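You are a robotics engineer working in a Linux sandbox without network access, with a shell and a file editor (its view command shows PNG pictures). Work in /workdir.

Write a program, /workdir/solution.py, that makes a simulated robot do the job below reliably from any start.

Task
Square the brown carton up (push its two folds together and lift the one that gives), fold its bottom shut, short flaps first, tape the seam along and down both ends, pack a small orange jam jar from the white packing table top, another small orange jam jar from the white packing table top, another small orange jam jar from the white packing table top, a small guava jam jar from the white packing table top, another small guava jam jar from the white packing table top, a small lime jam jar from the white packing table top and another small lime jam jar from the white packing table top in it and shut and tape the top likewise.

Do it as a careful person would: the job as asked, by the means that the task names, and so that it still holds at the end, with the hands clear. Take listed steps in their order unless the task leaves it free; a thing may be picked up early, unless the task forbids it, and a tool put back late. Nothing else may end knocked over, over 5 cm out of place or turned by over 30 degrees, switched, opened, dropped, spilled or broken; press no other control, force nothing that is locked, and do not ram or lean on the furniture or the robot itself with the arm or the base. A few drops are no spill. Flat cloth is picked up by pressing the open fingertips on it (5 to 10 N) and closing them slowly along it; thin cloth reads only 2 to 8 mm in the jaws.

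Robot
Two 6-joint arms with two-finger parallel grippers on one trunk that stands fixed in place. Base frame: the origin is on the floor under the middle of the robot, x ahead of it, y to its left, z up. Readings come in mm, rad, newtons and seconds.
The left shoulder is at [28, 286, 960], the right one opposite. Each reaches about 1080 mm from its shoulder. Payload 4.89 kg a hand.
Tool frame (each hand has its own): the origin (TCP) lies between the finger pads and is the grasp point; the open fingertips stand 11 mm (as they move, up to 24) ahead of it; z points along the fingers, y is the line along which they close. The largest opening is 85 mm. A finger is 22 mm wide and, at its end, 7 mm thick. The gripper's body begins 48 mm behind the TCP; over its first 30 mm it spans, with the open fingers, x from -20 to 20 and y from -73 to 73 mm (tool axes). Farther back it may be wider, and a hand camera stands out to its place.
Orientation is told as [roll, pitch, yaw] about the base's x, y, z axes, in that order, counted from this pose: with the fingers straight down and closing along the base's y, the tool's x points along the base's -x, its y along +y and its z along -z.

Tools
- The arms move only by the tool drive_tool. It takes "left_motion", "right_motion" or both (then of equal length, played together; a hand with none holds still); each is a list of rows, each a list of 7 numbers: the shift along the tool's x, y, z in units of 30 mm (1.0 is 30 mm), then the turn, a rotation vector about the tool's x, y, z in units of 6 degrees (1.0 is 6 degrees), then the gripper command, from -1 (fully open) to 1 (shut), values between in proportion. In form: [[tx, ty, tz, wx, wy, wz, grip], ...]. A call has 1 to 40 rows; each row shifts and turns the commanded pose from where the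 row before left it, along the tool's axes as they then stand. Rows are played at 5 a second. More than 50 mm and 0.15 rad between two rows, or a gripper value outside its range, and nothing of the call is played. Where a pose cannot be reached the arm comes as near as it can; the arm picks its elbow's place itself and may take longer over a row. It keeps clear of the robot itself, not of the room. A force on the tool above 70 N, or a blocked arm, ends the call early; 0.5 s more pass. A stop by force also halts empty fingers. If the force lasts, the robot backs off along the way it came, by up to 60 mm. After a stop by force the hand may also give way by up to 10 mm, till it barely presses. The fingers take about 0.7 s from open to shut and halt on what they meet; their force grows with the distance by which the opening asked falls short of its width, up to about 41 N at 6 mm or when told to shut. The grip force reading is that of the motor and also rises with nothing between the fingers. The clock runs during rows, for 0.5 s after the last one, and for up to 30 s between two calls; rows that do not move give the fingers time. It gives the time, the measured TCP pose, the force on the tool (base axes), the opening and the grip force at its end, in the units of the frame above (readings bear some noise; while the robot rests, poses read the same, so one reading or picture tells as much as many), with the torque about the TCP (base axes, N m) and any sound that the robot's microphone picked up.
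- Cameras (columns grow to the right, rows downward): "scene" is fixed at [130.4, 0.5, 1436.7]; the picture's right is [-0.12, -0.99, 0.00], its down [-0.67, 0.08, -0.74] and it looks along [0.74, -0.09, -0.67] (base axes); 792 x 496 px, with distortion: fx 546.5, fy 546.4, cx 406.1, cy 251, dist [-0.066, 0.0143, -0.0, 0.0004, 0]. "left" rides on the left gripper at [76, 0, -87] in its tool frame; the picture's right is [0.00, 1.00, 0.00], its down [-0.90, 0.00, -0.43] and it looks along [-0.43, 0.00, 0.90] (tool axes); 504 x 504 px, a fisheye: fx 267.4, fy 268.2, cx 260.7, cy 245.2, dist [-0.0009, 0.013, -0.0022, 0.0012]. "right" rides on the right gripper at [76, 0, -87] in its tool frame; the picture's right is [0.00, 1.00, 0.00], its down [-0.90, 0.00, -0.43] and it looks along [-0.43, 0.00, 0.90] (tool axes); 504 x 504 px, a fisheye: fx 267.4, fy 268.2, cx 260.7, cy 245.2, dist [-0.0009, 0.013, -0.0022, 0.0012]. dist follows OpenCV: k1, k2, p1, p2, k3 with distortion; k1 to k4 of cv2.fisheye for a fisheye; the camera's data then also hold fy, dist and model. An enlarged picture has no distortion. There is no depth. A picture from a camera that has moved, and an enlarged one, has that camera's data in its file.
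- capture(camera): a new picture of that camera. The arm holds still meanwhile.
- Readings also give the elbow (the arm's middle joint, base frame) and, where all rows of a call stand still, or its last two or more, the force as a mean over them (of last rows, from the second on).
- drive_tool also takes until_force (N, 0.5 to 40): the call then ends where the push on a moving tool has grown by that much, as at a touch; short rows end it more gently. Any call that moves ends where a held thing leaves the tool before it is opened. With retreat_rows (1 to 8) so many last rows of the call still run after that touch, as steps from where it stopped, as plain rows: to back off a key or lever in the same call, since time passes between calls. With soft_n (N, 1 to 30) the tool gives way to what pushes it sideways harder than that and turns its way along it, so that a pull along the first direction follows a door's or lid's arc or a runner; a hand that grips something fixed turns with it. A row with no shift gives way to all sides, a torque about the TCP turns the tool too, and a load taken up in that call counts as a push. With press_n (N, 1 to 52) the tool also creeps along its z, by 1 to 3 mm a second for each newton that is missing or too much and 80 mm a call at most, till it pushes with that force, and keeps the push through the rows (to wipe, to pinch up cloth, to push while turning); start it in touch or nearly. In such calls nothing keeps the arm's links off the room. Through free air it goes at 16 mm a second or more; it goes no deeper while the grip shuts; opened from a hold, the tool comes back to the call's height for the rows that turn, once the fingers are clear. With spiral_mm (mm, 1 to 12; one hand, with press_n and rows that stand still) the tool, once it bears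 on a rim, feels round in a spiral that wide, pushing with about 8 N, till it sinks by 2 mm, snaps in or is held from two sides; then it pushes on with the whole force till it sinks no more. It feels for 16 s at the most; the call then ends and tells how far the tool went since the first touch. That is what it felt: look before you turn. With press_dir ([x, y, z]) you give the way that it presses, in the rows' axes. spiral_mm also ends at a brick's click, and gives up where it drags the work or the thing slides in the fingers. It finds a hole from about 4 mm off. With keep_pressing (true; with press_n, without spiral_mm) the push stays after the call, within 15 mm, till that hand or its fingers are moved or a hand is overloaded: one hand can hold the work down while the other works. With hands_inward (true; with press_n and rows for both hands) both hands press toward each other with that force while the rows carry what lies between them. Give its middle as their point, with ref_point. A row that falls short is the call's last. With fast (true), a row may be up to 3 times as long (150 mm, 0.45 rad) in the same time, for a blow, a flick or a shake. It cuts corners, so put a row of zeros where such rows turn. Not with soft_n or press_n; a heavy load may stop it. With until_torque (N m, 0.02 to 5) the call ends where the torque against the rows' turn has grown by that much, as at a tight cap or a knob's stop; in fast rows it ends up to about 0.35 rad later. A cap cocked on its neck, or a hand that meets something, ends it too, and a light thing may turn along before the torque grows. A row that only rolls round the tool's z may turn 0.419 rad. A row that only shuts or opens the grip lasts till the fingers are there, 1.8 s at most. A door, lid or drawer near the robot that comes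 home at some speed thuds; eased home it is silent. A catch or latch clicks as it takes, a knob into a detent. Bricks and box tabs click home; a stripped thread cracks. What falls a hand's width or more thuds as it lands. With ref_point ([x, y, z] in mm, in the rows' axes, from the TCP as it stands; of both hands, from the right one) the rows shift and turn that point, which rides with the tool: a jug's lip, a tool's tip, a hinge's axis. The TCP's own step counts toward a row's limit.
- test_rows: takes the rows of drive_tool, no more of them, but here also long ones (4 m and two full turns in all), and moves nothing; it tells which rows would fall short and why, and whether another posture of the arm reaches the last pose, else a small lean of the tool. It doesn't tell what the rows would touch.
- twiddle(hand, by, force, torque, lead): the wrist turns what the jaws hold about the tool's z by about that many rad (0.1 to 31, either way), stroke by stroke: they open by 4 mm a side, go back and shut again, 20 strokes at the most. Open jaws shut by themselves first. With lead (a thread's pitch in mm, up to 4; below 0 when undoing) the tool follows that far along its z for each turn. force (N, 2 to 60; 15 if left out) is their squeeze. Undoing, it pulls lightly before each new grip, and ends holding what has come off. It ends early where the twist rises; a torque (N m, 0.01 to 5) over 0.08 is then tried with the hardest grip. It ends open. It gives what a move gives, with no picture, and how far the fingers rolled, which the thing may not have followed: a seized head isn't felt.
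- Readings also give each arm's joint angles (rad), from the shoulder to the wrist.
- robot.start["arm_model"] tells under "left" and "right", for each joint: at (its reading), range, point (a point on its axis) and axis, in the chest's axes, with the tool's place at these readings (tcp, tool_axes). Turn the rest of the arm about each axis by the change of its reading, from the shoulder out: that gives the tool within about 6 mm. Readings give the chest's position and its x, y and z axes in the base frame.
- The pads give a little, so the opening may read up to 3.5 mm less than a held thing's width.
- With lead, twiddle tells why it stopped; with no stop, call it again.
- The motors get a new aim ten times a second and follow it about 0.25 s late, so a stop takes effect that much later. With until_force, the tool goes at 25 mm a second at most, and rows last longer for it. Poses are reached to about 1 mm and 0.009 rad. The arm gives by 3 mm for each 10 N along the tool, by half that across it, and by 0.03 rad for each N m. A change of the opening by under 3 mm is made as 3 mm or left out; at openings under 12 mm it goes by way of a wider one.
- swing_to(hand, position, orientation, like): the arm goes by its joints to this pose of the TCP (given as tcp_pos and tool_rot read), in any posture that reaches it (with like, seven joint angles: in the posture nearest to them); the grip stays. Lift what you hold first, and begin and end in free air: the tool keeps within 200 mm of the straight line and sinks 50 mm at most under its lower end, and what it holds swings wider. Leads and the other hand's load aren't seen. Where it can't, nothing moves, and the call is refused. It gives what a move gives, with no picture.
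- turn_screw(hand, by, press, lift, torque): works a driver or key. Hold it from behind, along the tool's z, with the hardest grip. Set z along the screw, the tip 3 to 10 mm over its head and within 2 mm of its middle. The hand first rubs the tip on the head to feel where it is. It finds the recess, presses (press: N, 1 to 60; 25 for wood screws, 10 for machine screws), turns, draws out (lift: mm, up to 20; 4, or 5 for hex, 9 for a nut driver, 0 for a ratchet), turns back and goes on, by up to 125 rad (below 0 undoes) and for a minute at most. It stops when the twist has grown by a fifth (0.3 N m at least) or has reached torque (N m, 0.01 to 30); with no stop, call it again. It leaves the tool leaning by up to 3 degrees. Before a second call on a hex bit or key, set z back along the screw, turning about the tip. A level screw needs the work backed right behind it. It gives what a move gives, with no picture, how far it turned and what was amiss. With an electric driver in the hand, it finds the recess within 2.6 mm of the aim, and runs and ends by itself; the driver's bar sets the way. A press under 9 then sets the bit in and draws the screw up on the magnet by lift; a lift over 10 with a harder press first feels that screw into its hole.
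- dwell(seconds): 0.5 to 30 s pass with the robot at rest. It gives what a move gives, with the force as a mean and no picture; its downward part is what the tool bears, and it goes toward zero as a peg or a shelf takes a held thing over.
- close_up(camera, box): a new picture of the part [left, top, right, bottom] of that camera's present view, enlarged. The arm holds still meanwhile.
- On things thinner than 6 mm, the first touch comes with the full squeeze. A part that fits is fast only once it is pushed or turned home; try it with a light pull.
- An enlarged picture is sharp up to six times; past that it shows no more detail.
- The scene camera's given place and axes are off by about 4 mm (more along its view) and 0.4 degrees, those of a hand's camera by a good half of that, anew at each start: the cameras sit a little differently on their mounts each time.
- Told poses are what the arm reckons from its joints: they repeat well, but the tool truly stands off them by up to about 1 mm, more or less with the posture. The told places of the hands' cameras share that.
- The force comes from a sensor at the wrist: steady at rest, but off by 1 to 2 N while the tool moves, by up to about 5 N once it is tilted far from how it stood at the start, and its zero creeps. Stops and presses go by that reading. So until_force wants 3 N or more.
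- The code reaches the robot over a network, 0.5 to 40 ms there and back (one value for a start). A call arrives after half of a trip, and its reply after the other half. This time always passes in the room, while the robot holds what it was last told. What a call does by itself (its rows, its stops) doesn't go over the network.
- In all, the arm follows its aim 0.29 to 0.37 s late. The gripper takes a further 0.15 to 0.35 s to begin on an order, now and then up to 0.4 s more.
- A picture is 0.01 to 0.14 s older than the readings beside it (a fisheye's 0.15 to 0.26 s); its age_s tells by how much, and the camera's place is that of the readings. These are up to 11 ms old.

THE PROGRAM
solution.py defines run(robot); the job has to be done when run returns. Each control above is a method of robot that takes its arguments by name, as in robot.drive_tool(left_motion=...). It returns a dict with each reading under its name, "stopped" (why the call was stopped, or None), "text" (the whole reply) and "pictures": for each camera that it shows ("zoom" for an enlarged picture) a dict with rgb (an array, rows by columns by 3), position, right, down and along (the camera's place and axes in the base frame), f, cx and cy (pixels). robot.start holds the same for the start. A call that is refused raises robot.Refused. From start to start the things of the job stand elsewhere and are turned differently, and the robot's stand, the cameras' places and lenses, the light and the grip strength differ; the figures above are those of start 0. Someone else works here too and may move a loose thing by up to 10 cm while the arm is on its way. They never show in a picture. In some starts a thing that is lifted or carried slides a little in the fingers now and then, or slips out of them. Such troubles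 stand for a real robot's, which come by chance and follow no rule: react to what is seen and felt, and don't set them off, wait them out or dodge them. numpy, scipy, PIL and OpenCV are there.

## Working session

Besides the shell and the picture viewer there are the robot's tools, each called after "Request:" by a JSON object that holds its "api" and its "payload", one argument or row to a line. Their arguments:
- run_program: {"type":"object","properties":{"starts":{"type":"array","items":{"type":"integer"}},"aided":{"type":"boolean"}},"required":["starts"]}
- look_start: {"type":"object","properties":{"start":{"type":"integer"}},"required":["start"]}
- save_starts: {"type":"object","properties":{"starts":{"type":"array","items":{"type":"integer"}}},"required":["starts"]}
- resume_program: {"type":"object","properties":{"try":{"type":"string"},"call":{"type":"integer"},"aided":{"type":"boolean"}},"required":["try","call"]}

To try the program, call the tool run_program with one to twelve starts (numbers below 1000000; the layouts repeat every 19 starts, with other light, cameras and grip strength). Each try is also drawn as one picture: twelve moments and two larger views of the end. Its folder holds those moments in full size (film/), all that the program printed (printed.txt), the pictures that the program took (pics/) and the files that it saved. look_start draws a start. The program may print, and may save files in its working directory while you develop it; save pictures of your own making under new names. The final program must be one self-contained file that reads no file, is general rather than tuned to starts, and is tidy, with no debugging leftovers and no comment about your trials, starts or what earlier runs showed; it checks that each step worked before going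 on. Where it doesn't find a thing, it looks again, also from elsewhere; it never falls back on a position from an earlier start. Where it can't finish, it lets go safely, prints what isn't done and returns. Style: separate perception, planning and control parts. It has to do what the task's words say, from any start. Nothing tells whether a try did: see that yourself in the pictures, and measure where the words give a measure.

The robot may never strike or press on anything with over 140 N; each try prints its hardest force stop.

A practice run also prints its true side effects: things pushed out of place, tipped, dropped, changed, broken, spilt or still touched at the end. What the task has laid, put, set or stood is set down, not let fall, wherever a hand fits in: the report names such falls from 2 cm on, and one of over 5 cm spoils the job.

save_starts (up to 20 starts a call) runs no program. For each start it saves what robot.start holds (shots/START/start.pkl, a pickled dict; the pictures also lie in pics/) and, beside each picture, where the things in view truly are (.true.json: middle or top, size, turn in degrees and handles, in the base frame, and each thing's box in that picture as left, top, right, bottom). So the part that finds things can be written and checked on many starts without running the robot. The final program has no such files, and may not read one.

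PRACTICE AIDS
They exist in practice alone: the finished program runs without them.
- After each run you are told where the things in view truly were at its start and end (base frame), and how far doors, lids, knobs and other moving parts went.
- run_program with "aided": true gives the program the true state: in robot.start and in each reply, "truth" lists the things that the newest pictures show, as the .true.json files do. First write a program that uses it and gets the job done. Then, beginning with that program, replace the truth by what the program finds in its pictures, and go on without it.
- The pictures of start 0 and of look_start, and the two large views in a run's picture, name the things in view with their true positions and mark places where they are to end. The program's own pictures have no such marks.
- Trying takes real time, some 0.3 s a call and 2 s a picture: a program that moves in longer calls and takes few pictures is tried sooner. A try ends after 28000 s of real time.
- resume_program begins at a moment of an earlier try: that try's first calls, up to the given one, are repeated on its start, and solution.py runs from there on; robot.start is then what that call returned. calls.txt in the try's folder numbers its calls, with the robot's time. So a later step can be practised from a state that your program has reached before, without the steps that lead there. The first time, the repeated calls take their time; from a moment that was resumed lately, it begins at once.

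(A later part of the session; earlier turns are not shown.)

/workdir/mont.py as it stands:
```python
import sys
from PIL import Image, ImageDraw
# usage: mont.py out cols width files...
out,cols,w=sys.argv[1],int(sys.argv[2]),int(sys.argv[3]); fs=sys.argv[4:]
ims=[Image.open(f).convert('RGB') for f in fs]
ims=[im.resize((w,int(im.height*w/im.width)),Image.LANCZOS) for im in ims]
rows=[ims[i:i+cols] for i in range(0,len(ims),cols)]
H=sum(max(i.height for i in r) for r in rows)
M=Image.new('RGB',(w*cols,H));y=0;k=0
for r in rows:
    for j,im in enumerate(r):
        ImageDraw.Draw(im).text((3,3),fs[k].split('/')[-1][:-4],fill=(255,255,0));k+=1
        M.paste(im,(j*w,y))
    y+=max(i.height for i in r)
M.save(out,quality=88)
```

View /workdir/view/a.jpg

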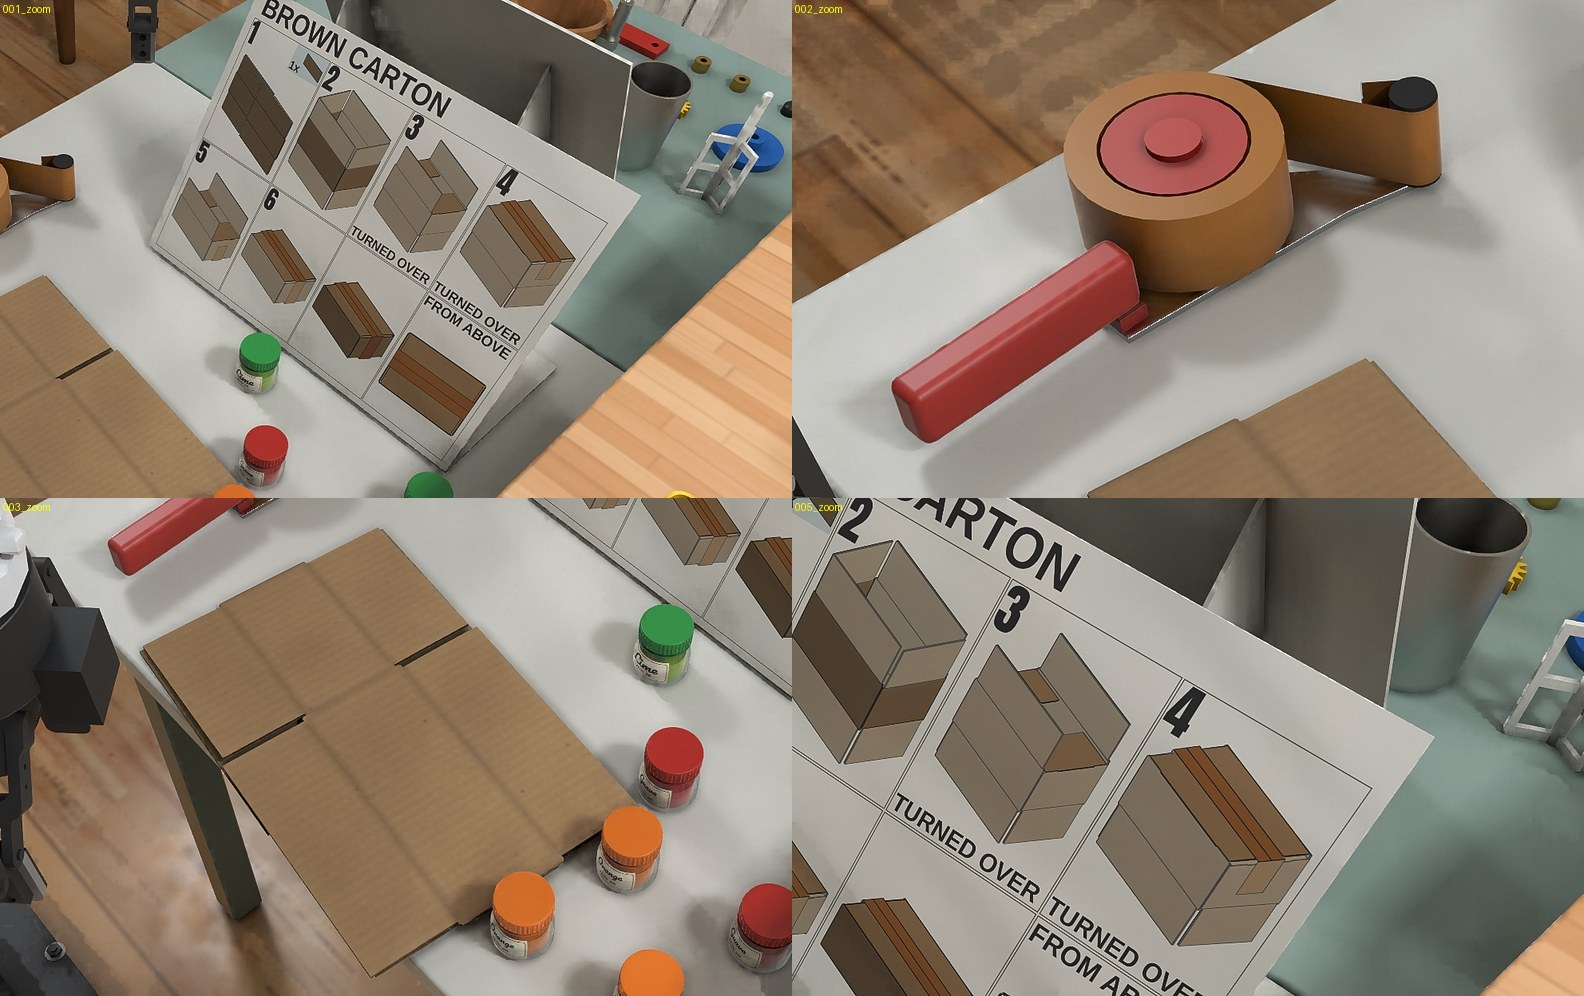

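```bash
mkdir -p /workdir/dev; cd /workdir; cat > dev/lib.py <<'E'
import numpy as np, json, pickle, os
from scipy.spatial.transform import Rotation as Rot
R0=np.diag([-1.,1.,-1.])
A=np.array
def rx(d): return Rot.from_euler('x',d,degrees=True).as_matrix()
def ry(d): return Rot.from_euler('y',d,degrees=True).as_matrix()
def rz(d): return Rot.from_euler('z',d,degrees=True).as_matrix()
def unit(v): v=A(v,float); return v/np.linalg.norm(v)
def T(p=(0,0,0),R=np.eye(3)):
    M=np.eye(4); M[:3,:3]=R; M[:3,3]=p; return M
def inv(M): return T(-M[:3,:3].T@M[:3,3],M[:3,:3].T)
def ap(M,p): return A(p,float)@M[:3,:3].T+M[:3,3]
def tool(p,z,y=None,x=None):
    z=unit(z)
    if y is not None: y=A(y,float); y=unit(y-z*(y@z)); x=np.cross(y,z)
    else: x=A(x,float); x=unit(x-z*(x@z)); y=np.cross(z,x)
    return T(p,np.c_[x,y,z])
def down(p,yaw): return T(p,rz(yaw)@R0)
def rv(R): return Rot.from_matrix(R).as_rotvec()
def mr(v): return Rot.from_rotvec(v).as_matrix()
def lerp(a,b,s): return T(a[:3,3]*(1-s)+b[:3,3]*s, a[:3,:3]@mr(s*rv(a[:3,:3].T@b[:3,:3])))
def grip_of(gap): return float(np.clip(1-2*gap/85.,-1,1))
H=('left','right')
np.set_printoptions(precision=1,suppress=True,linewidth=200)
class Rig:
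    def __init__(s,robot,grip=None):
        s.robot=robot; s.r=robot.start; s.n=0; s.F=np.eye(4); s.verbose=True
        s.g={h:(grip_of(s.r[h+'_finger_gap']) if s.r[h+'_finger_force']<3 else 1.) for h in H}
        if grip: s.g.update(grip)
        s.truth=s.r.get('truth')
    def call(s,name,**k):
        r=getattr(s.robot,name)(**k); s.n+=1
        if 'left_tcp_pos' in r: s.r=r
        if 'truth' in r: s.truth=r['truth']
        return r
    def base_pose(s,h): return T(s.r[h+'_tcp_pos'],Rot.from_euler('xyz',s.r[h+'_tool_rot']).as_matrix()@R0)
    def pose(s,h): return inv(s.F)@s.base_pose(h)
    def pos(s,h): return s.pose(h)[:3,3]
    def force(s,h): return s.F[:3,:3].T@A(s.r[h+'_contact_force'])
    def q(s,h): return A(s.r[h+'_joint angles'])
    def say(s,tag=''):
        print(f"[{s.n}] t={s.r['time']:.0f} {tag}",*[f"{h[0].upper()} p{s.pos(h)} f{s.force(h)} g{s.r[h+'_finger_gap']:.1f}/{s.r[h+'_finger_force']:.0f}" for h in H],s.r.get('stopped') or '', *[l for l in s.r['text'].split('\n') if not any(l.startswith(k) for k in ('time','chest','left_','right_','left joints','right joints'))],flush=True)
    def go(s,left=None,right=None,v=150,w=40,gl=None,gr=None,tag='',hold=0,**kw):
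        """left/right: pose or list of poses (equal count) in frame F; v mm/s, w deg/s"""
        P={}
        for h,x in (('left',left),('right',right)):
            if x is not None: P[h]=[s.pose(h)]+([x] if np.ndim(x)==2 else list(x))
        for h,g in (('left',gl),('right',gr)):
            if g is not None: s.g[h]=grip_of(g)
        n=max(len(p) for p in P.values())
        for h in P: P[h]+= [P[h][-1]]*(n-len(P[h]))
        seq={h:[P[h][0]] for h in P}
        for i in range(n-1):
            k=1
            for h in P:
                a,b=P[h][i:i+2]
                k=max(k,np.linalg.norm(a[:3,3]-b[:3,3])/min(v/5,48),np.linalg.norm(rv(a[:3,:3].T@b[:3,:3]))/min(np.radians(w)/5,.145))
            k=int(np.ceil(k-1e-6))
            for h in P: seq[h]+=[lerp(P[h][i],P[h][i+1],(j+1)/k) for j in range(k)]
        for h in P: seq[h]+=[seq[h][-1]]*hold
        N=len(seq[h])-1
        for i0 in range(0,N,40):
            a={}
            for h in P:
                rows=[]
                for i in range(i0,min(N,i0+40)):
                    D=inv(seq[h][i])@seq[h][i+1]
                    rows.append([*map(float,D[:3,3]/30),*map(float,np.degrees(rv(D[:3,:3]))/6),s.g[h]])
                a[h+'_motion']=rows
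            r=s.call('drive_tool',**a,**kw)
            if r['stopped']: break
        if s.verbose: s.say(tag)
        return r
    def grip(s,left=None,right=None,rows=1,tag='grip'):
        a={}
        for h,g in (('left',left),('right',right)):
            if g is not None: s.g[h]=grip_of(g); a[h+'_motion']=[[0,0,0,0,0,0,s.g[h]]]*rows
        r=s.call('drive_tool',**a)
        if s.verbose: s.say(tag)
        return r
    def swing(s,h,M,like=None):
        B=s.F@M; k={} if like is None else {'like':[float(x) for x in like]}
        r=s.call('swing_to',hand=h,position=B[:3,3].tolist(),orientation=Rot.from_matrix(B[:3,:3]@R0).as_euler('xyz').tolist(),**k)
        if s.verbose: s.say('swing')
        return r
    def shot(s,cam): return s.call('capture',camera=cam)['pictures'][cam]
    def camera(s,cam):
        if cam=='scene': return s.scene
        B=s.base_pose(cam); d=dict(s.hand_cam[cam]); R=B[:3,:3]
        d.update(position=ap(B,[76,0,-87]),right=R@A([0,1,0]),down=R@A([-.9035,0,-.4286]),along=R@A([-.4286,0,.9035])); return d
    def zoom(s,cam,p,rad):
        c=s.camera(cam); pb=ap(s.F,p); uv=project(c,pb); d=np.linalg.norm(pb-c['position']); k=rad*c['f']/d
        W,Hh=(792,496) if cam=='scene' else (504,504)
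        kx=k*W/Hh
        box=[int(max(0,uv[0]-kx)),int(max(0,uv[1]-k)),int(min(W,uv[0]+kx)),int(min(Hh,uv[1]+k))]
        try: return s.call('close_up',camera=cam,box=box)['pictures']['zoom']
        except s.robot.Refused as e: print('refused zoom',box,e)
    def setup(s,start):
        d=pickle.load(open(f'/workdir/shots/{start}/start.pkl','rb'))
        s.scene=d['pictures']['scene']; s.hand_cam=d['pictures']; s.model=d['arm_model']
        s.t0=[t for c in ('scene','left','right') for t in json.load(open(f'/workdir/shots/{start}/pics/000_{c}.true.json'))['things']]
    def show(s,*keys):
        for t in s.truth or []:
            if any(k in t['name'] for k in keys):
                o=t['name'].replace('brown carton','C')
                for k in ('centre','top','pivot'):
                    if k in t: o+=f" {k[0]}{ap(inv(s.F),t[k])}"
                if 'axis' in t: o+=f" ax{np.round(100*s.F[:3,:3].T@A(t['axis']))}"
                if 'yaw' in t: o+=f" yaw{t['yaw']-np.degrees(np.arctan2(s.F[1,0],s.F[0,0])):.0f}"
                for k in ('size','tilt','now','foot_top_z'):
                    if k in t: o+=f" {k}={t[k]}"
                for k in t:
                    if k not in ('name','centre','top','pivot','axis','yaw','size','tilt','now','foot_top_z','handles','moves','shut_open','box'): o+=f" {k}={t[k]}"
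                print('     ',o)
    def angles(s):
        print('      ',' '.join(f"{''.join(w[0] for w in t['name'].split()[2:])}={t['now']:.0f}" for t in sorted(s.truth or [],key=lambda t:t['name'].split()[-2:]+t['name'].split()) if 'now' in t))
def project(c,P):
    d=A(P,float)-A(c['position']); x,y,z=d@A(c['right']),d@A(c['down']),d@A(c['along'])
    m=c.get('model'); k=c.get('dist')
    if m=='fisheye':
        r=np.hypot(x,y)+1e-9; t=np.arctan2(r,z); td=t*(1+k[0]*t**2+k[1]*t**4+k[2]*t**6+k[3]*t**8); a,b=x/r*td,y/r*td
    else:
        a,b=x/z,y/z
        if m:
            r2=a*a+b*b; g=1+k[0]*r2+k[1]*r2**2+k[4]*r2**3
            a,b=a*g+2*k[2]*a*b+k[3]*(r2+2*a*a),b*g+k[2]*(r2+2*b*b)+2*k[3]*a*b
    return np.stack([c['cx']+c['f']*a,c['cy']+c.get('fy',c['f'])*b],-1)
def ray(c,uv):
    uv=A(uv,float); a=(uv[...,0]-c['cx'])/c['f']; b=(uv[...,1]-c['cy'])/c.get('fy',c['f']); m=c.get('model'); k=c.get('dist')
    if m=='fisheye':
        td=np.hypot(a,b)+1e-9; t=td.copy()
        for _ in range(8): t=td/(1+k[0]*t**2+k[1]*t**4+k[2]*t**6+k[3]*t**8)
        x,y,z=a/td*np.sin(t),b/td*np.sin(t),np.cos(t)
    else:
        x,y=a,b
        if m:
            for _ in range(8):
                r2=x*x+y*y; g=1+k[0]*r2+k[1]*r2**2+k[4]*r2**3
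                x,y=(a-2*k[2]*x*y-k[3]*(r2+2*x*x))/g,(b-k[2]*(r2+2*y*y)-2*k[3]*x*y)/g
        z=np.ones_like(x)
    d=x[...,None]*A(c['right'])+y[...,None]*A(c['down'])+z[...,None]*A(c['along'])
    return d/np.linalg.norm(d,axis=-1,keepdims=True)
def on_z(c,uv,z):
    d=ray(c,uv); p=A(c['position']); return p+d*((z-p[2])/d[...,2])[...,None]
def load(f):
    from PIL import Image
    c=json.load(open(f[:-4]+'.json')); c['rgb']=A(Image.open(f).convert('RGB')); return c
def look_from(cam_pos,target,up_hint):
    """tool pose whose camera stands at cam_pos and looks at target; up_hint = picture's up"""
    al=unit(A(target,float)-A(cam_pos,float)); dn=-A(up_hint,float); dn=unit(dn-al*(dn@al)); rt=np.cross(dn,al)
    C=np.c_[[0,1,0],[-.9035,0,-.4286],[-.4286,0,.9035]]
    R=np.c_[rt,dn,al]@C.T; R=Rot.from_matrix(R).as_matrix()
    return T(A(cam_pos,float)-R@A([76,0,-87]),R)
E
cat > solution.py <<'E'
import sys,time; sys.path.insert(0,'/workdir/dev')
from lib import *
def run(robot):
    g=Rig(robot); g.setup(4); t0=time.time()
    g.F=T([488,293,740],rz(49))   # gun frame
    g.go(left=down([60,0,160],-49)); print(g.q('left'),time.time()-t0)
    g.shot('left')
    g.go(left=look_from([0,0,330],[0,0,30],[0,1,0])); print(g.q('left'),time.time()-t0)
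    g.zoom('left',[0,0,30],170)
    g.go(left=look_from([125,0,220],[125,0,30],[0,1,0]))
    g.zoom('left',[125,0,30],60)
    g.go(left=look_from([60,190,170],[120,0,30],[0,0,1]))
    g.zoom('left',[120,0,30],70)
    g.zoom('scene',g.pos('left'),200)
    print(time.time()-t0)
    g.go(right=down(ap(inv(g.F),[650,-50,860]),-49+45))
    g.zoom('scene',g.pos('right')+[0,0,80],160)
    g.grip(right=0)
    g.go(right=down(ap(inv(g.F),[650,-50,860]),-49+95))
    g.zoom('scene',g.pos('right')+[0,0,80],160)
    print(time.time()-t0)
E
```

```text
(no output)
```

Request:
{"api": "run_program", "payload": {
  "starts": [4]
}}

```text
start 4: the program ran to its end; ended at 17 s after 14 calls; force stops 0; side effects: none; picture: runs/003_start4/film.png
truly, at the start (base frame, mm): brown carton middle [582.0, 84.0, 742.0], turned -52.0 degrees; small orange jam jar middle [824.0, -186.0, 766.0], turned -58.0 degrees; brown carton inside top [553.0, 61.0, 813.0], turned -52.0 degrees; small orange jam jar middle [741.0, -134.0, 766.0], turned -46.0 degrees; small orange jam jar middle [813.0, -80.0, 766.0], turned -45.0 degrees; small guava jam jar middle [902.0, -135.0, 766.0], turned -66.0 degrees; small guava jam jar middle [843.0, -13.0, 766.0], turned -56.0 degrees; small lime jam jar middle [841.0, 101.0, 766.0], turned -45.0 degrees; small lime jam jar middle [989.0, -58.0, 766.0], turned -52.0 degrees; carton leaflet middle [939.0, 209.0, 873.0], turned -45.0 degrees; brown carton left top flap middle [619.0, 158.0, 748.0], turned to 0.0 degrees (shut 90.0, open 0.0); red tape gun middle [488.0, 293.0, 769.0], turned 49.0 degrees; brown carton front top flap middle [644.0, 133.0, 742.0], turned to 0.0 degrees (shut 90.0, open 0.0); brown carton back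 bottom flap middle [606.0, -74.0, 751.0], turned to 0.0 degrees (shut 90.0, open 0.0); brown carton right bottom flap middle [631.0, -100.0, 744.0], turned to -0.0 degrees (shut 90.0, open 0.0); brown carton left wall middle [560.0, 112.0, 748.0], turned to 2.0 degrees (shut 90.0, open 0.0)
truly, at the end (base frame, mm): brown carton middle [582.0, 84.0, 742.0], turned -52.0 degrees; small orange jam jar middle [824.0, -186.0, 766.0], turned -58.0 degrees; brown carton inside top [553.0, 61.0, 813.0], turned -52.0 degrees; small orange jam jar middle [741.0, -134.0, 766.0], turned -46.0 degrees; small orange jam jar middle [813.0, -80.0, 766.0], turned -45.0 degrees; small guava jam jar middle [902.0, -135.0, 766.0], turned -66.0 degrees; small guava jam jar middle [843.0, -13.0, 766.0], turned -56.0 degrees; small lime jam jar middle [841.0, 101.0, 766.0], turned -45.0 degrees; small lime jam jar middle [989.0, -58.0, 766.0], turned -52.0 degrees; brown carton back wall middle [668.0, -26.0, 751.0], turned to 178.0 degrees (shut 90.0, open 0.0); red tape gun middle [488.0, 293.0, 769.0], turned 49.0 degrees; brown carton back bottom flap middle [606.0, -74.0, 751.0], turned to 0.0 degrees (shut 90.0, open 0.0); brown carton right wall middle [690.0, -53.0, 744.0], turned to 2.0 degrees (shut 90.0, open 0.0); brown carton right bottom flap middle [631.0, -100.0, 744.0], turned to -0.0 degrees (shut 90.0, open 0.0); brown carton back top flap middle [730.0, 23.0, 751.0], turned to 0.0 degrees (shut 90.0, open 0.0); brown carton right top flap middle [749.0, -7.0, 744.0], turned to -0.0 degrees (shut 90.0, open 0.0)
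truly, parts that move: brown carton left top flap turns from 90 (shut) to 0 (open) degrees: 0 at the start, 0 to 0 on the way, 0 at the end; brown carton front top flap turns from 90 (shut) to 0 (open) degrees: 0 at the start, 0 to 0 on the way, 0 at the end; brown carton back bottom flap turns from 90 (shut) to 0 (open) degrees: 0 at the start, 0 to 0 on the way, 0 at the end; brown carton right bottom flap turns from 90 (shut) to 0 (open) degrees: -0 at the start, -0 to -0 on the way, -0 at the end; brown carton left wall turns from 90 (shut) to 0 (open) degrees: 2 at the start, 2 to 2 on the way, 2 at the end; brown carton left bottom flap turns from 90 (shut) to 0 (open) degrees: 0 at the start, 0 to 0 on the way, 0 at the end; brown carton front bottom flap turns from 90 (shut) to 0 (open) degrees: 0 at the start, 0 to 0 on the way, 0 at the end; brown carton back wall turns from 90 (shut) to 0 (open) degrees: 178 at the start, 178 to 178 on the way, 178 at the end
[1] t=2  L p[ 59.5   0.7 159.9] f[ 1.4 -0.5 -0.5] g85.1/0 R p[-370.1 -357.7  301.4] f[0.  0.3 0.1] g85.1/0 
[-0.1  0.1  0.   2.1  2.2  1.6 -0.1] 1.3697819709777832
[3] t=4  L p[ -0.1 -31.5 219. ] f[-0.4 -0.1 -0.5] g85.1/0 R p[-370.1 -357.7  301.4] f[0.2 0.1 0.2] g85.1/0 
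[ 0.2  0.3  0.   1.7  1.6  1.8 -0.5] 3.5764384269714355
[5] t=6  L p[126.  -32.6 107.6] f[-0.9 -0.5 -0.6] g85.1/0 R p[-370.1 -357.7  301.4] f[ 0.1 -0.4  0.3] g85.1/0 
[7] t=10  L p[97.  64.8 91.6] f[ 1.  -1.2 -4.7] g85.1/0 R p[-370.  -357.7  301.5] f[0.1 0.2 0. ] g85.1/0  left hand out of reach, approached as far as the arm can: row 14 (row 14: joint 4 at its end (1 is at the shoulder); short by 6.0 mm and 0.07 rad)
9.550985097885132
[10] t=12  L p[97.  64.6 91.3] f[ 0.8 -1.  -4.5] g85.1/0 R p[-152.3 -347.2  120. ] f[-0.1  0.   0.5] g85.1/0 
[12] t=14 grip L p[97.2 64.4 91.1] f[ 0.6 -1.2 -4.3] g85.1/0 R p[-152.6 -347.2  120. ] f[-0.2 -0.1  0.3] g0.0/35 
[13] t=17  L p[97.2 64.4 91.1] f[ 0.9 -1.  -4.3] g85.1/0 R p[-152.6 -347.2  119.8] f[ 0.1 -0.   0.2] g0.0/36 
15.6719388961792
```

```bash
cd /workdir; ls runs/003_start4/pics/*.png; python3 mont.py view/a.jpg 3 520 runs/003_start4/pics/00[1-9]*.png
```

```text
runs/003_start4/pics/000_left.png
runs/003_start4/pics/000_right.png
runs/003_start4/pics/000_scene.png
runs/003_start4/pics/002_left.png
runs/003_start4/pics/004_zoom.png
runs/003_start4/pics/007_zoom.png
runs/003_start4/pics/009_zoom.png
runs/003_start4/pics/010_zoom.png
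runs/003_start4/pics/013_zoom.png
runs/003_start4/pics/016_zoom.png
```

View /workdir/view/a.jpg

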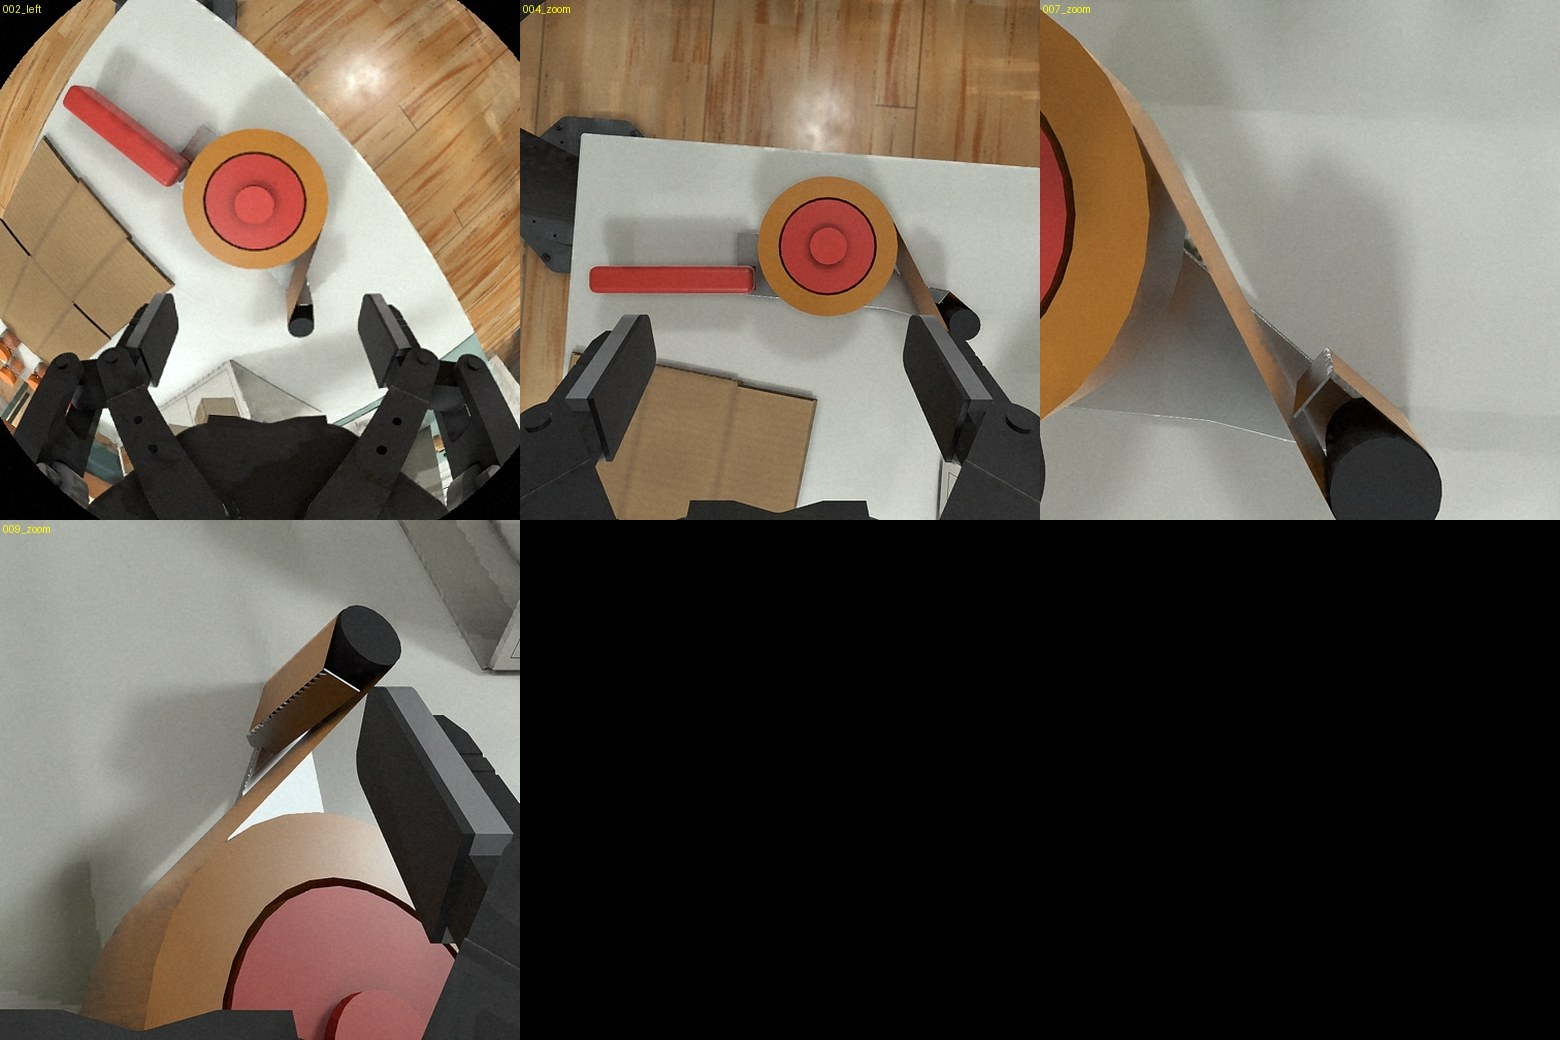

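```bash
cd /workdir; cat > dev/rect.py <<'E'
import sys; sys.path.insert(0,'/workdir/dev')
from lib import *
import cv2
def rect(c,F,x0,x1,y0,y1,z,s=3,grid=10):
    xs=np.arange(x0,x1,1/s); ys=np.arange(y1,y0,-1/s); X,Y=np.meshgrid(xs,ys)
    uv=project(c,ap(F,np.stack([X,Y,np.full_like(X,z)],-1))).astype(np.float32)
    im=cv2.remap(c['rgb'],uv[...,0],uv[...,1],cv2.INTER_LINEAR)
    if grid:
        for x in range(int(np.ceil(x0/grid))*grid,int(x1),grid):
            for y in range(int(np.ceil(y0/grid))*grid,int(y1),grid):
                cv2.circle(im,(int((x-x0)*s),int((y1-y)*s)),2 if x%(5*grid)==0 and y%(5*grid)==0 else 1,(0,0,255),-1)
            if x%(5*grid)==0 or (x1-x0)/grid<15: cv2.putText(im,str(x),(int((x-x0)*s),12),0,.4,(0,255,255))
        for y in range(int(np.ceil(y0/grid))*grid,int(y1),grid):
            if y%(5*grid)==0 or (y1-y0)/grid<15: cv2.putText(im,str(y),(0,int((y1-y)*s)),0,.4,(0,255,255))
    return im
def save(f,im): cv2.imwrite(f,im[...,::-1])
E
python3 - <<'E'
import sys; sys.path.insert(0,'/workdir/dev')
from rect import *
F=T([488,293,740],rz(49))
a=rect(load('runs/003_start4/pics/004_zoom.png'),F,-170,170,-80,80,48,3)
b=rect(load('runs/003_start4/pics/007_zoom.png'),F,80,170,-75,5,53,6)
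M=np.zeros((480,1560,3),np.uint8); M[:,:1020]=a[:480,:1020]; M[:,1020:]=b[:480,:540]
save('view/b.png',M)
E
python3 mont.py view/a.jpg 3 520 runs/003_start4/pics/01*.png; python3 -c "
from PIL import Image
a=Image.open('/workdir/view/b.png');b=Image.open('/workdir/view/a.jpg');M=Image.new('RGB',(1560,a.height+b.height));M.paste(a,(0,0));M.paste(b,(0,a.height));M.save('/workdir/view/a.jpg',quality=90)"
```

```text
(no output)
```

View /workdir/view/a.jpg

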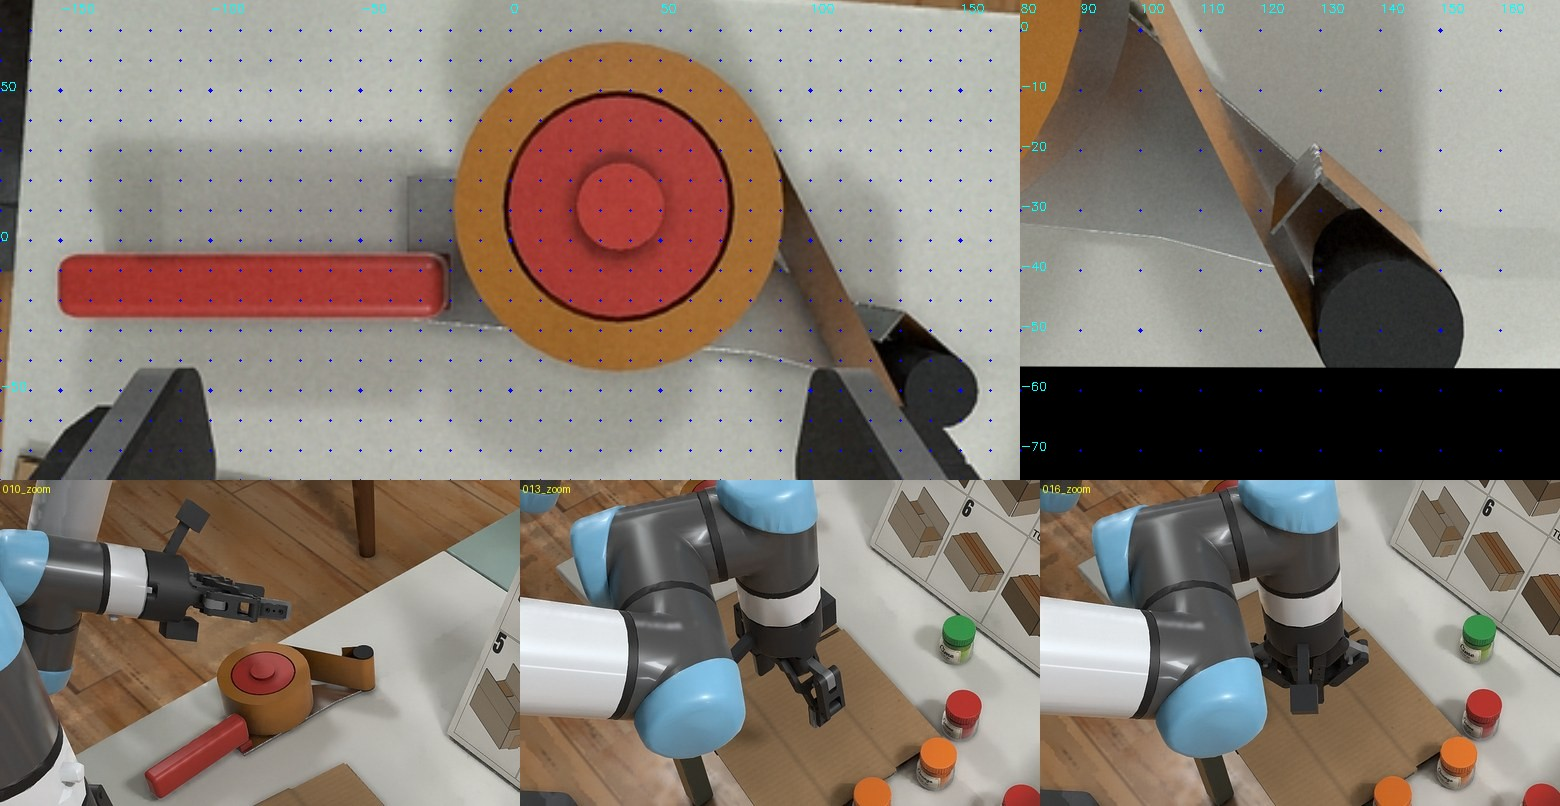

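```bash
cd /workdir
cat > solution.py <<'E'
import sys,time; sys.path.insert(0,'/workdir/dev')
from lib import *
def run(robot):
    g=Rig(robot); g.setup(0); t0=time.time()
    g.F=T([684,128,740],rz(-40))
    g.go(left=down([-135,0,150],0),right=down([266,0,150],90),gl=45,gr=0)
    g.go(left=down([-135,0,150],0),right=down([266,0,150],180),gl=45,gr=45,w=40)
    print(g.q('left'),g.q('right'))
    g.go(left=down([-128,0,45],0),right=down([264,0,45],180))
    g.go(left=down([-128,0,10],0),until_force=4,v=20,tag='table L')
    g.go(right=down([264,0,10],180),until_force=4,v=20,tag='table R')
    zl=g.pos('left')[2]+2.5; zr=g.pos('right')[2]+2.5
    g.go(left=down([-128,0,zl],0),right=down([264,0,zr],180))
    g.zoom('scene',[70,0,30],180)
    g.go(left=down([-116,0,zl],0),v=20)
    g.go(right=down([240,0,zr],180),until_force=6,v=10,tag='push')
    g.show('carton')
    x0=g.pos('right')[0]
    for a in (5,10,20,30,45):
        r=np.radians(a)
        g.go(right=down([x0-1-140*(1-np.cos(r)),0,zr+140*np.sin(r)-4],180),v=30,tag=f'a{a}')
        g.angles()
    g.zoom('scene',[70,0,30],180); g.show('carton')
    print(time.time()-t0)
E
```

```text
(no output)
```

Request:
{"api": "run_program", "payload": {
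  "starts": [0],
  "aided": true
}}

```text
start 0: the program ran to its end; ended at 24 s after 15 calls; force stops 0; side effects: parcel right is still touched; parcel left is still touched; picture: runs/004_start0/film.png
truly, at the start (base frame, mm): brown carton middle [684.0, 128.0, 742.0], turned -40.0 degrees; small orange jam jar middle [928.0, -201.0, 766.0], turned -45.0 degrees; brown carton inside top [660.0, 100.0, 813.0], turned -40.0 degrees; small orange jam jar middle [832.0, -143.0, 766.0], turned -57.0 degrees; small orange jam jar middle [889.0, -78.0, 766.0], turned -40.0 degrees; small guava jam jar middle [978.0, -139.0, 766.0], turned -61.0 degrees; small guava jam jar middle [930.0, -31.0, 766.0], turned -41.0 degrees; small lime jam jar middle [1035.0, -64.0, 766.0], turned -23.0 degrees; small lime jam jar middle [1004.0, 11.0, 766.0], turned -51.0 degrees; brown carton left bottom flap middle [609.0, 93.0, 748.0], turned to 0.0 degrees (shut 90.0, open 0.0); brown carton left wall middle [657.0, 151.0, 748.0], turned to 2.0 degrees (shut 90.0, open 0.0); brown carton front bottom flap middle [634.0, 68.0, 742.0], turned to 0.0 degrees (shut 90.0, open 0.0); red tape gun middle [563.0, 305.0, 769.0], turned 50.0 degrees; brown carton left top flap middle [705.0, 208.0, 748.0], turned to 0.0 degrees (shut 90.0, open 0.0); brown carton front top flap middle [734.0, 189.0, 742.0], turned to 0.0 degrees (shut 90.0, open 0.0); brown carton right bottom flap middle [771.0, -41.0, 744.0], turned to -0.0 degrees (shut 90.0, open 0.0)
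truly, at the end (base frame, mm): brown carton middle [669.0, 140.0, 772.0], turned -40.0 degrees; small orange jam jar middle [928.0, -201.0, 766.0], turned -45.0 degrees; brown carton inside top [629.0, 125.0, 841.0], turned -40.0 degrees; small orange jam jar middle [832.0, -143.0, 766.0], turned -57.0 degrees; small orange jam jar middle [898.0, -145.0, 766.0], turned -39.0 degrees; small guava jam jar middle [978.0, -139.0, 766.0], turned -61.0 degrees; small guava jam jar middle [938.0, -76.0, 761.0], turned -99.0 degrees; small lime jam jar middle [1035.0, -64.0, 766.0], turned -23.0 degrees; small lime jam jar middle [1004.0, 11.0, 766.0], turned -51.0 degrees; brown carton left wall middle [642.0, 163.0, 768.0], turned to 2.1 degrees (shut 90.0, open 0.0); brown carton right wall middle [797.0, 33.0, 826.0], turned to 2.0 degrees (shut 90.0, open 0.0); brown carton left top flap middle [690.0, 221.0, 768.0], turned to 0.0 degrees (shut 90.0, open 0.0); brown carton left bottom flap middle [593.0, 106.0, 768.0], turned to 0.0 degrees (shut 90.0, open 0.0); red tape gun middle [563.0, 305.0, 769.0], turned 50.0 degrees; brown carton right bottom flap middle [748.0, -24.0, 826.0], turned to -0.0 degrees (shut 90.0, open 0.0); brown carton right top flap middle [845.0, 91.0, 826.0], turned to -0.0 degrees (shut 90.0, open 0.0)
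truly, parts that move: brown carton left bottom flap turns from 90 (shut) to 0 (open) degrees: 0 at the start, 0 to 0 on the way, 0 at the end; brown carton left wall turns from 90 (shut) to 0 (open) degrees: 2 at the start, 2 to 2.1 on the way, 2.1 at the end; brown carton front bottom flap turns from 90 (shut) to 0 (open) degrees: 0 at the start, 0 to 0 on the way, 0 at the end; brown carton left top flap turns from 90 (shut) to 0 (open) degrees: 0 at the start, 0 to 0 on the way, 0 at the end; brown carton front top flap turns from 90 (shut) to 0 (open) degrees: 0 at the start, 0 to 0 on the way, 0 at the end; brown carton right bottom flap turns from 90 (shut) to 0 (open) degrees: -0 at the start, -0 to -0 on the way, -0 at the end; brown carton back wall turns from 90 (shut) to 0 (open) degrees: 178 at the start, 178 to 178 on the way, 178 at the end; brown carton back bottom flap turns from 90 (shut) to 0 (open) degrees: 0 at the start, 0 to 0 on the way, 0 at the end
nged by as much as was asked; the commanded pose now lies on the row's line, as far along as the tool got stopped in row 9 (right hand): the force on the tool changed by as much as was asked; the commanded pose now lies on the row's line, as far along as the tool got
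      C c[-2.8  0.2  2. ] yaw0 size=[210.0, 86.0, 4.0] tilt=0 foot_top_z=[740.0, 744.0]
      C inside t[ -1.8 -36.8  74. ] yaw0 size=[198.0, 128.0]
      C left wall c[-37.6  -0.3   8. ] p[32.6 -0.   9. ] ax[   0. -100.    0.] now=2.0
      C left top flap c[-38.2  75.    8. ] p[-37.8  38.8   8. ] ax[-100.   -0.   -3.] now=0.0
      C right bottom flap c[173.1 -74.1   4. ] p[172.7 -37.8   4. ] ax[-100.   -0.   -3.] now=-0.0
      C left bottom flap c[-37.1 -75.5   8. ] p[-37.5 -39.3   8. ] ax[100.   0.   3.] now=0.0
      C back wall c[137.8   0.7  11. ] p[242.9   1.5   9. ] ax[   0. -100.    0.] now=178.0
      C back bottom flap c[138.  -77.4  11. ] p[137.5 -42.6  11. ] ax[100.   0.   0.] now=0.0
[10] t=18 a5 L p[-118.7    0.9   25.2] f[-2.5  0.2  0.4] g45.2/0 R p[252.4   0.2  32.6] f[ 3.  -0.9  0. ] g45.2/0 
       bw=178 bbf=0 lbf=0 rbf=-0 lw=2 ltf=0
[11] t=19 a10 L p[-119.4    0.9   25.1] f[-5.3  0.4  0.8] g45.2/0 R p[250.8  -0.2  44.7] f[5.  0.1 0.5] g45.2/0 
       bw=178 lbf=0 rbf=-0 lw=2 ftf=0 ltf=0
[12] t=20 a20 L p[-121.2    0.8   25.1] f[-10.4   0.1   2.4] g45.2/0 R p[246.4  -1.   69.4] f[10.9  0.1  1.5] g45.2/0 
       bw=178 lbf=0 rbf=-0 lw=2 ftf=0 ltf=0
[13] t=22 a30 L p[-124.     0.9   25.1] f[-20.8   0.    4.3] g45.2/0 R p[238.9  -0.5  93.6] f[24.7 -0.8  4.5] g45.2/0 
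       bw=178 lbf=0 rbf=-0 lw=2 ftf=0 ltf=0
[14] t=24 a45 L p[-130.9    0.7   25. ] f[-41.9   1.3   8.8] g45.2/1 R p[222.7  -1.7 128. ] f[51.9 -0.7 15.7] g45.6/2 
       bw=178 lbf=0 rbf=-0 lw=2 ftf=0 ltf=0
      C c[-19.2  -0.4  32. ] yaw0 size=[210.0, 86.0, 4.0] tilt=17 foot_top_z=[740.0, 804.0]
      C inside t[-40.2 -37.7 101. ] yaw0 size=[198.0, 128.0]
      C left wall c[-54.7  -0.2  28. ] p[12.  -0.3 49. ] ax[   0. -100.    0.] now=2.1
      C left top flap c[-55.2  75.1  28. ] p[-54.8  38.9  28. ] ax[-94.   0. -33.] now=0.0
      C left bottom flap c[-55.6 -75.3  28. ] p[-55.3 -39.9  28. ] ax[94. -0. 33.] now=0.0
      C right bottom flap c[146.7 -75.3  86. ] p[147.  -39.8  86. ] ax[-94.   0. -33.] now=-0.0
      C back wall c[111.4  -0.5  81. ] p[212.9  -0.2 110. ] ax[   0. -100.    0.] now=178.0
      C front top flap c[-20.1  78.4  32. ] p[-19.7  42.2  32. ] ax[95.  0. 29.] now=0.0
32.329490661621094
```

```bash
cd /workdir; head -c 2500 runs/004_start0/printed.txt | cut -c1-260; cat > dev/layouts.py <<'E'
import sys; sys.path.insert(0,'/workdir/dev')
from lib import *
def things(s):
    D={}
    for c in ['scene','left','right']:
        for t in json.load(open(f'/workdir/shots/{s}/pics/000_{c}.true.json'))['things']:
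            D[(t['name'],tuple(t.get('centre',t.get('top'))))]=t
    return list(D.values())
def cframe(s):
    t=[t for t in things(s) if t['name']=='brown carton inside'][0]
    F=T([t['top'][0],t['top'][1],740],rz(t['yaw'])); return F@T([0,37,0])
if __name__=='__main__':
  for s in range(19):
    F=cframe(s); I=inv(F)
    J=sorted([ap(I,t['centre'])[:2].round().astype(int).tolist() for t in things(s) if 'jar' in t['name']])
    G=[(ap(I,t['centre'])[:2].round().tolist(),round(t['yaw']-np.degrees(np.arctan2(F[1,0],F[0,0])))) for t in things(s) if 'gun' in t['name']]
    print(s,J[:4],G)
E
python3 dev/layouts.py
```

```text
[1] t=3  L p[-135.2    0.5  149.2] f[0.4 0.  0. ] g45.2/0 R p[265.9  -0.8 149.6] f[-0.5 -0.   0.6] g0.0/30 
[2] t=6  L p[-135.1    0.2  151.4] f[ 0.6 -0.2  0.3] g45.2/0 R p[265.2  -0.6 149.7] f[-0.9 -0.1  0.1] g45.2/0 
[ 0.1  0.3  0.   1.9  2.2  1.6 -0.6] [ 0.3  1.3  0.   0.1  1.4  1.6 -2.2]
[3] t=8  L p[-127.7   -0.5   44.3] f[0.6 0.1 0.2] g45.2/0 R p[264.7   1.5  45.4] f[-0.7 -1.   0.1] g46.1/1 
[4] t=10 table L L p[-127.7   -0.3   22.3] f[ 0.1 -0.   0.5] g45.2/0 R p[264.8   1.2  44.9] f[-0.6 -0.9  0.4] g45.2/0 stopped in row 8 (left hand): the force on the tool changed by as much as was asked; the commanded pose now lies on the row's line, as far alo
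[5] t=12 table R L p[-127.7   -0.4   22.3] f[0.3 0.1 0.3] g45.2/0 R p[264.3   0.9  21.7] f[-0.7 -0.7  0.9] g45.2/0 stopped in row 9 (right hand): the force on the tool changed by as much as was asked; the commanded pose now lies on the row's line, as far along
[6] t=13  L p[-127.6   -0.3   24.2] f[-0.3 -0.1  0. ] g45.2/0 R p[263.9  -0.4  23.6] f[-0.4 -0.1  0. ] g45.2/0 
[8] t=14  L p[-116.3    0.9   25.3] f[-0.1  0.3  0.1] g45.2/0 R p[263.9  -0.5  23.6] f[-0.3  0.2  0. ] g45.2/0 
[9] t=17 push L p[-118.     0.8   25.2] f[-0.3  0.2  0.4] g45.2/0 R p[252.6  -0.   24.7] f[-1.1 -0.   0.6] g45.2/0 stopped in row 9 (right hand): the force on the tool changed by as much as was asked; the commanded pose now lies on the row's line, as far along
      C c[-2.8  0.2  2. ] yaw0 size=[210.0, 86.0, 4.0] tilt=0 foot_top_z=[740.0, 744.0]
      C inside t[ -1.8 -36.8  74. ] yaw0 size=[198.0, 128.0]
      C left wall c[-37.6  -0.3   8. ] p[32.6 -0.   9. ] ax[   0. -100.    0.] now=2.0
      C left top flap c[-38.2  75.    8. ] p[-37.8  38.8   8. ] ax[-100.   -0.   -3.] now=0.0
      C right bottom flap c[173.1 -74.1   4. ] p[172.7 -37.8   4. ] ax[-100.   -0.   -3.] now=-0.0
      C left bottom flap c[-37.1 -75.5   8. ] p[-37.5 -39.3   8. ] ax[100.   0.   3.] now=0.0
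      C back wall c[137.8   0.7  1
0 [[288, -113], [290, -26], [291, 36], [321, 116]] [([-206.0, 58.0], 90)]
1 [[264, 175], [271, -62], [286, 103], [296, 10]] [([-217.0, 33.0], 95)]
2 [[205, 167], [268, -47], [287, 36], [295, 144]] [([-226.0, 95.0], 94)]
3 [[277, 80], [284, -179], [295, -91], [302, -13]] [([-215.0, -48.0], 97)]
4 [[146, 215], [237, 146], [269, -9], [271, 81]] [([-223.0, 55.0], 101)]
5 [[169, -184], [261, -135], [293, -61], [314, -185]] [([-195.0, 105.0], 73)]
6 [[185, -207], [241, -133], [269, -62], [303, -197]] [([-223.0, 87.0], 76)]
7 [[270, -42], [277, 140], [286, 40], [304, -131]] []
8 [[308, -112], [308, -34], [308, 44], [308, 122]] [([-202.0, 24.0], 95)]
9 [[239, 206], [275, 140], [285, -36], [292, 28]] []
10 [[266, -109], [266, 60], [269, 130], [287, -19]] [([-224.0, 4.0], 99)]
11 [[270, 44], [270, 199], [271, 130], [285, -44]] []
12 [[278, 68], [280, 1], [285, -84], [293, 136]] [([-199.0, 129.0], 85)]
13 [[308, -112], [308, -34], [308, 44], [308, 122]] [([-202.0, 24.0], 95)]
14 [[270, -93], [275, 49], [281, 146], [317, -13]] []
15 [[259, -180], [285, -83], [310, -19], [356, 49]] []
16 [[269, 71], [280, -98], [280, 140], [282, -13]] [([-214.0, -18.0], 105)]
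17 [[292, -55], [292, 12], [302, 117], [314, -127]] [([-201.0, -4.0], 97)]
18 [[138, 185], [240, 172], [274, 86], [285, 275]] [([-206.0, -83.0], 121)]
```

```bash
cd /workdir; python3 - <<'E'
import sys; sys.path.insert(0,'/workdir/dev')
from rect import *; from layouts import *
ims=[]
for s in range(19):
    C=cframe(s); yaw=-90 if s in(8,13,16,18) else -45
    F=T(C[:3,3],rz(yaw))
    im=rect(load(f'shots/{s}/pics/000_scene.png'),F,-420,580,-250,450,0,.39,grid=100)
    cv2.putText(im,str(s),(340,30),0,.8,(255,255,0),2); ims.append(im[:272,:390])
ims.append(ims[0]*0)
save('view/a.jpg',np.vstack([np.hstack(ims[i:i+4]) for i in range(0,20,4)]))
E
```

```text
(no output)
```

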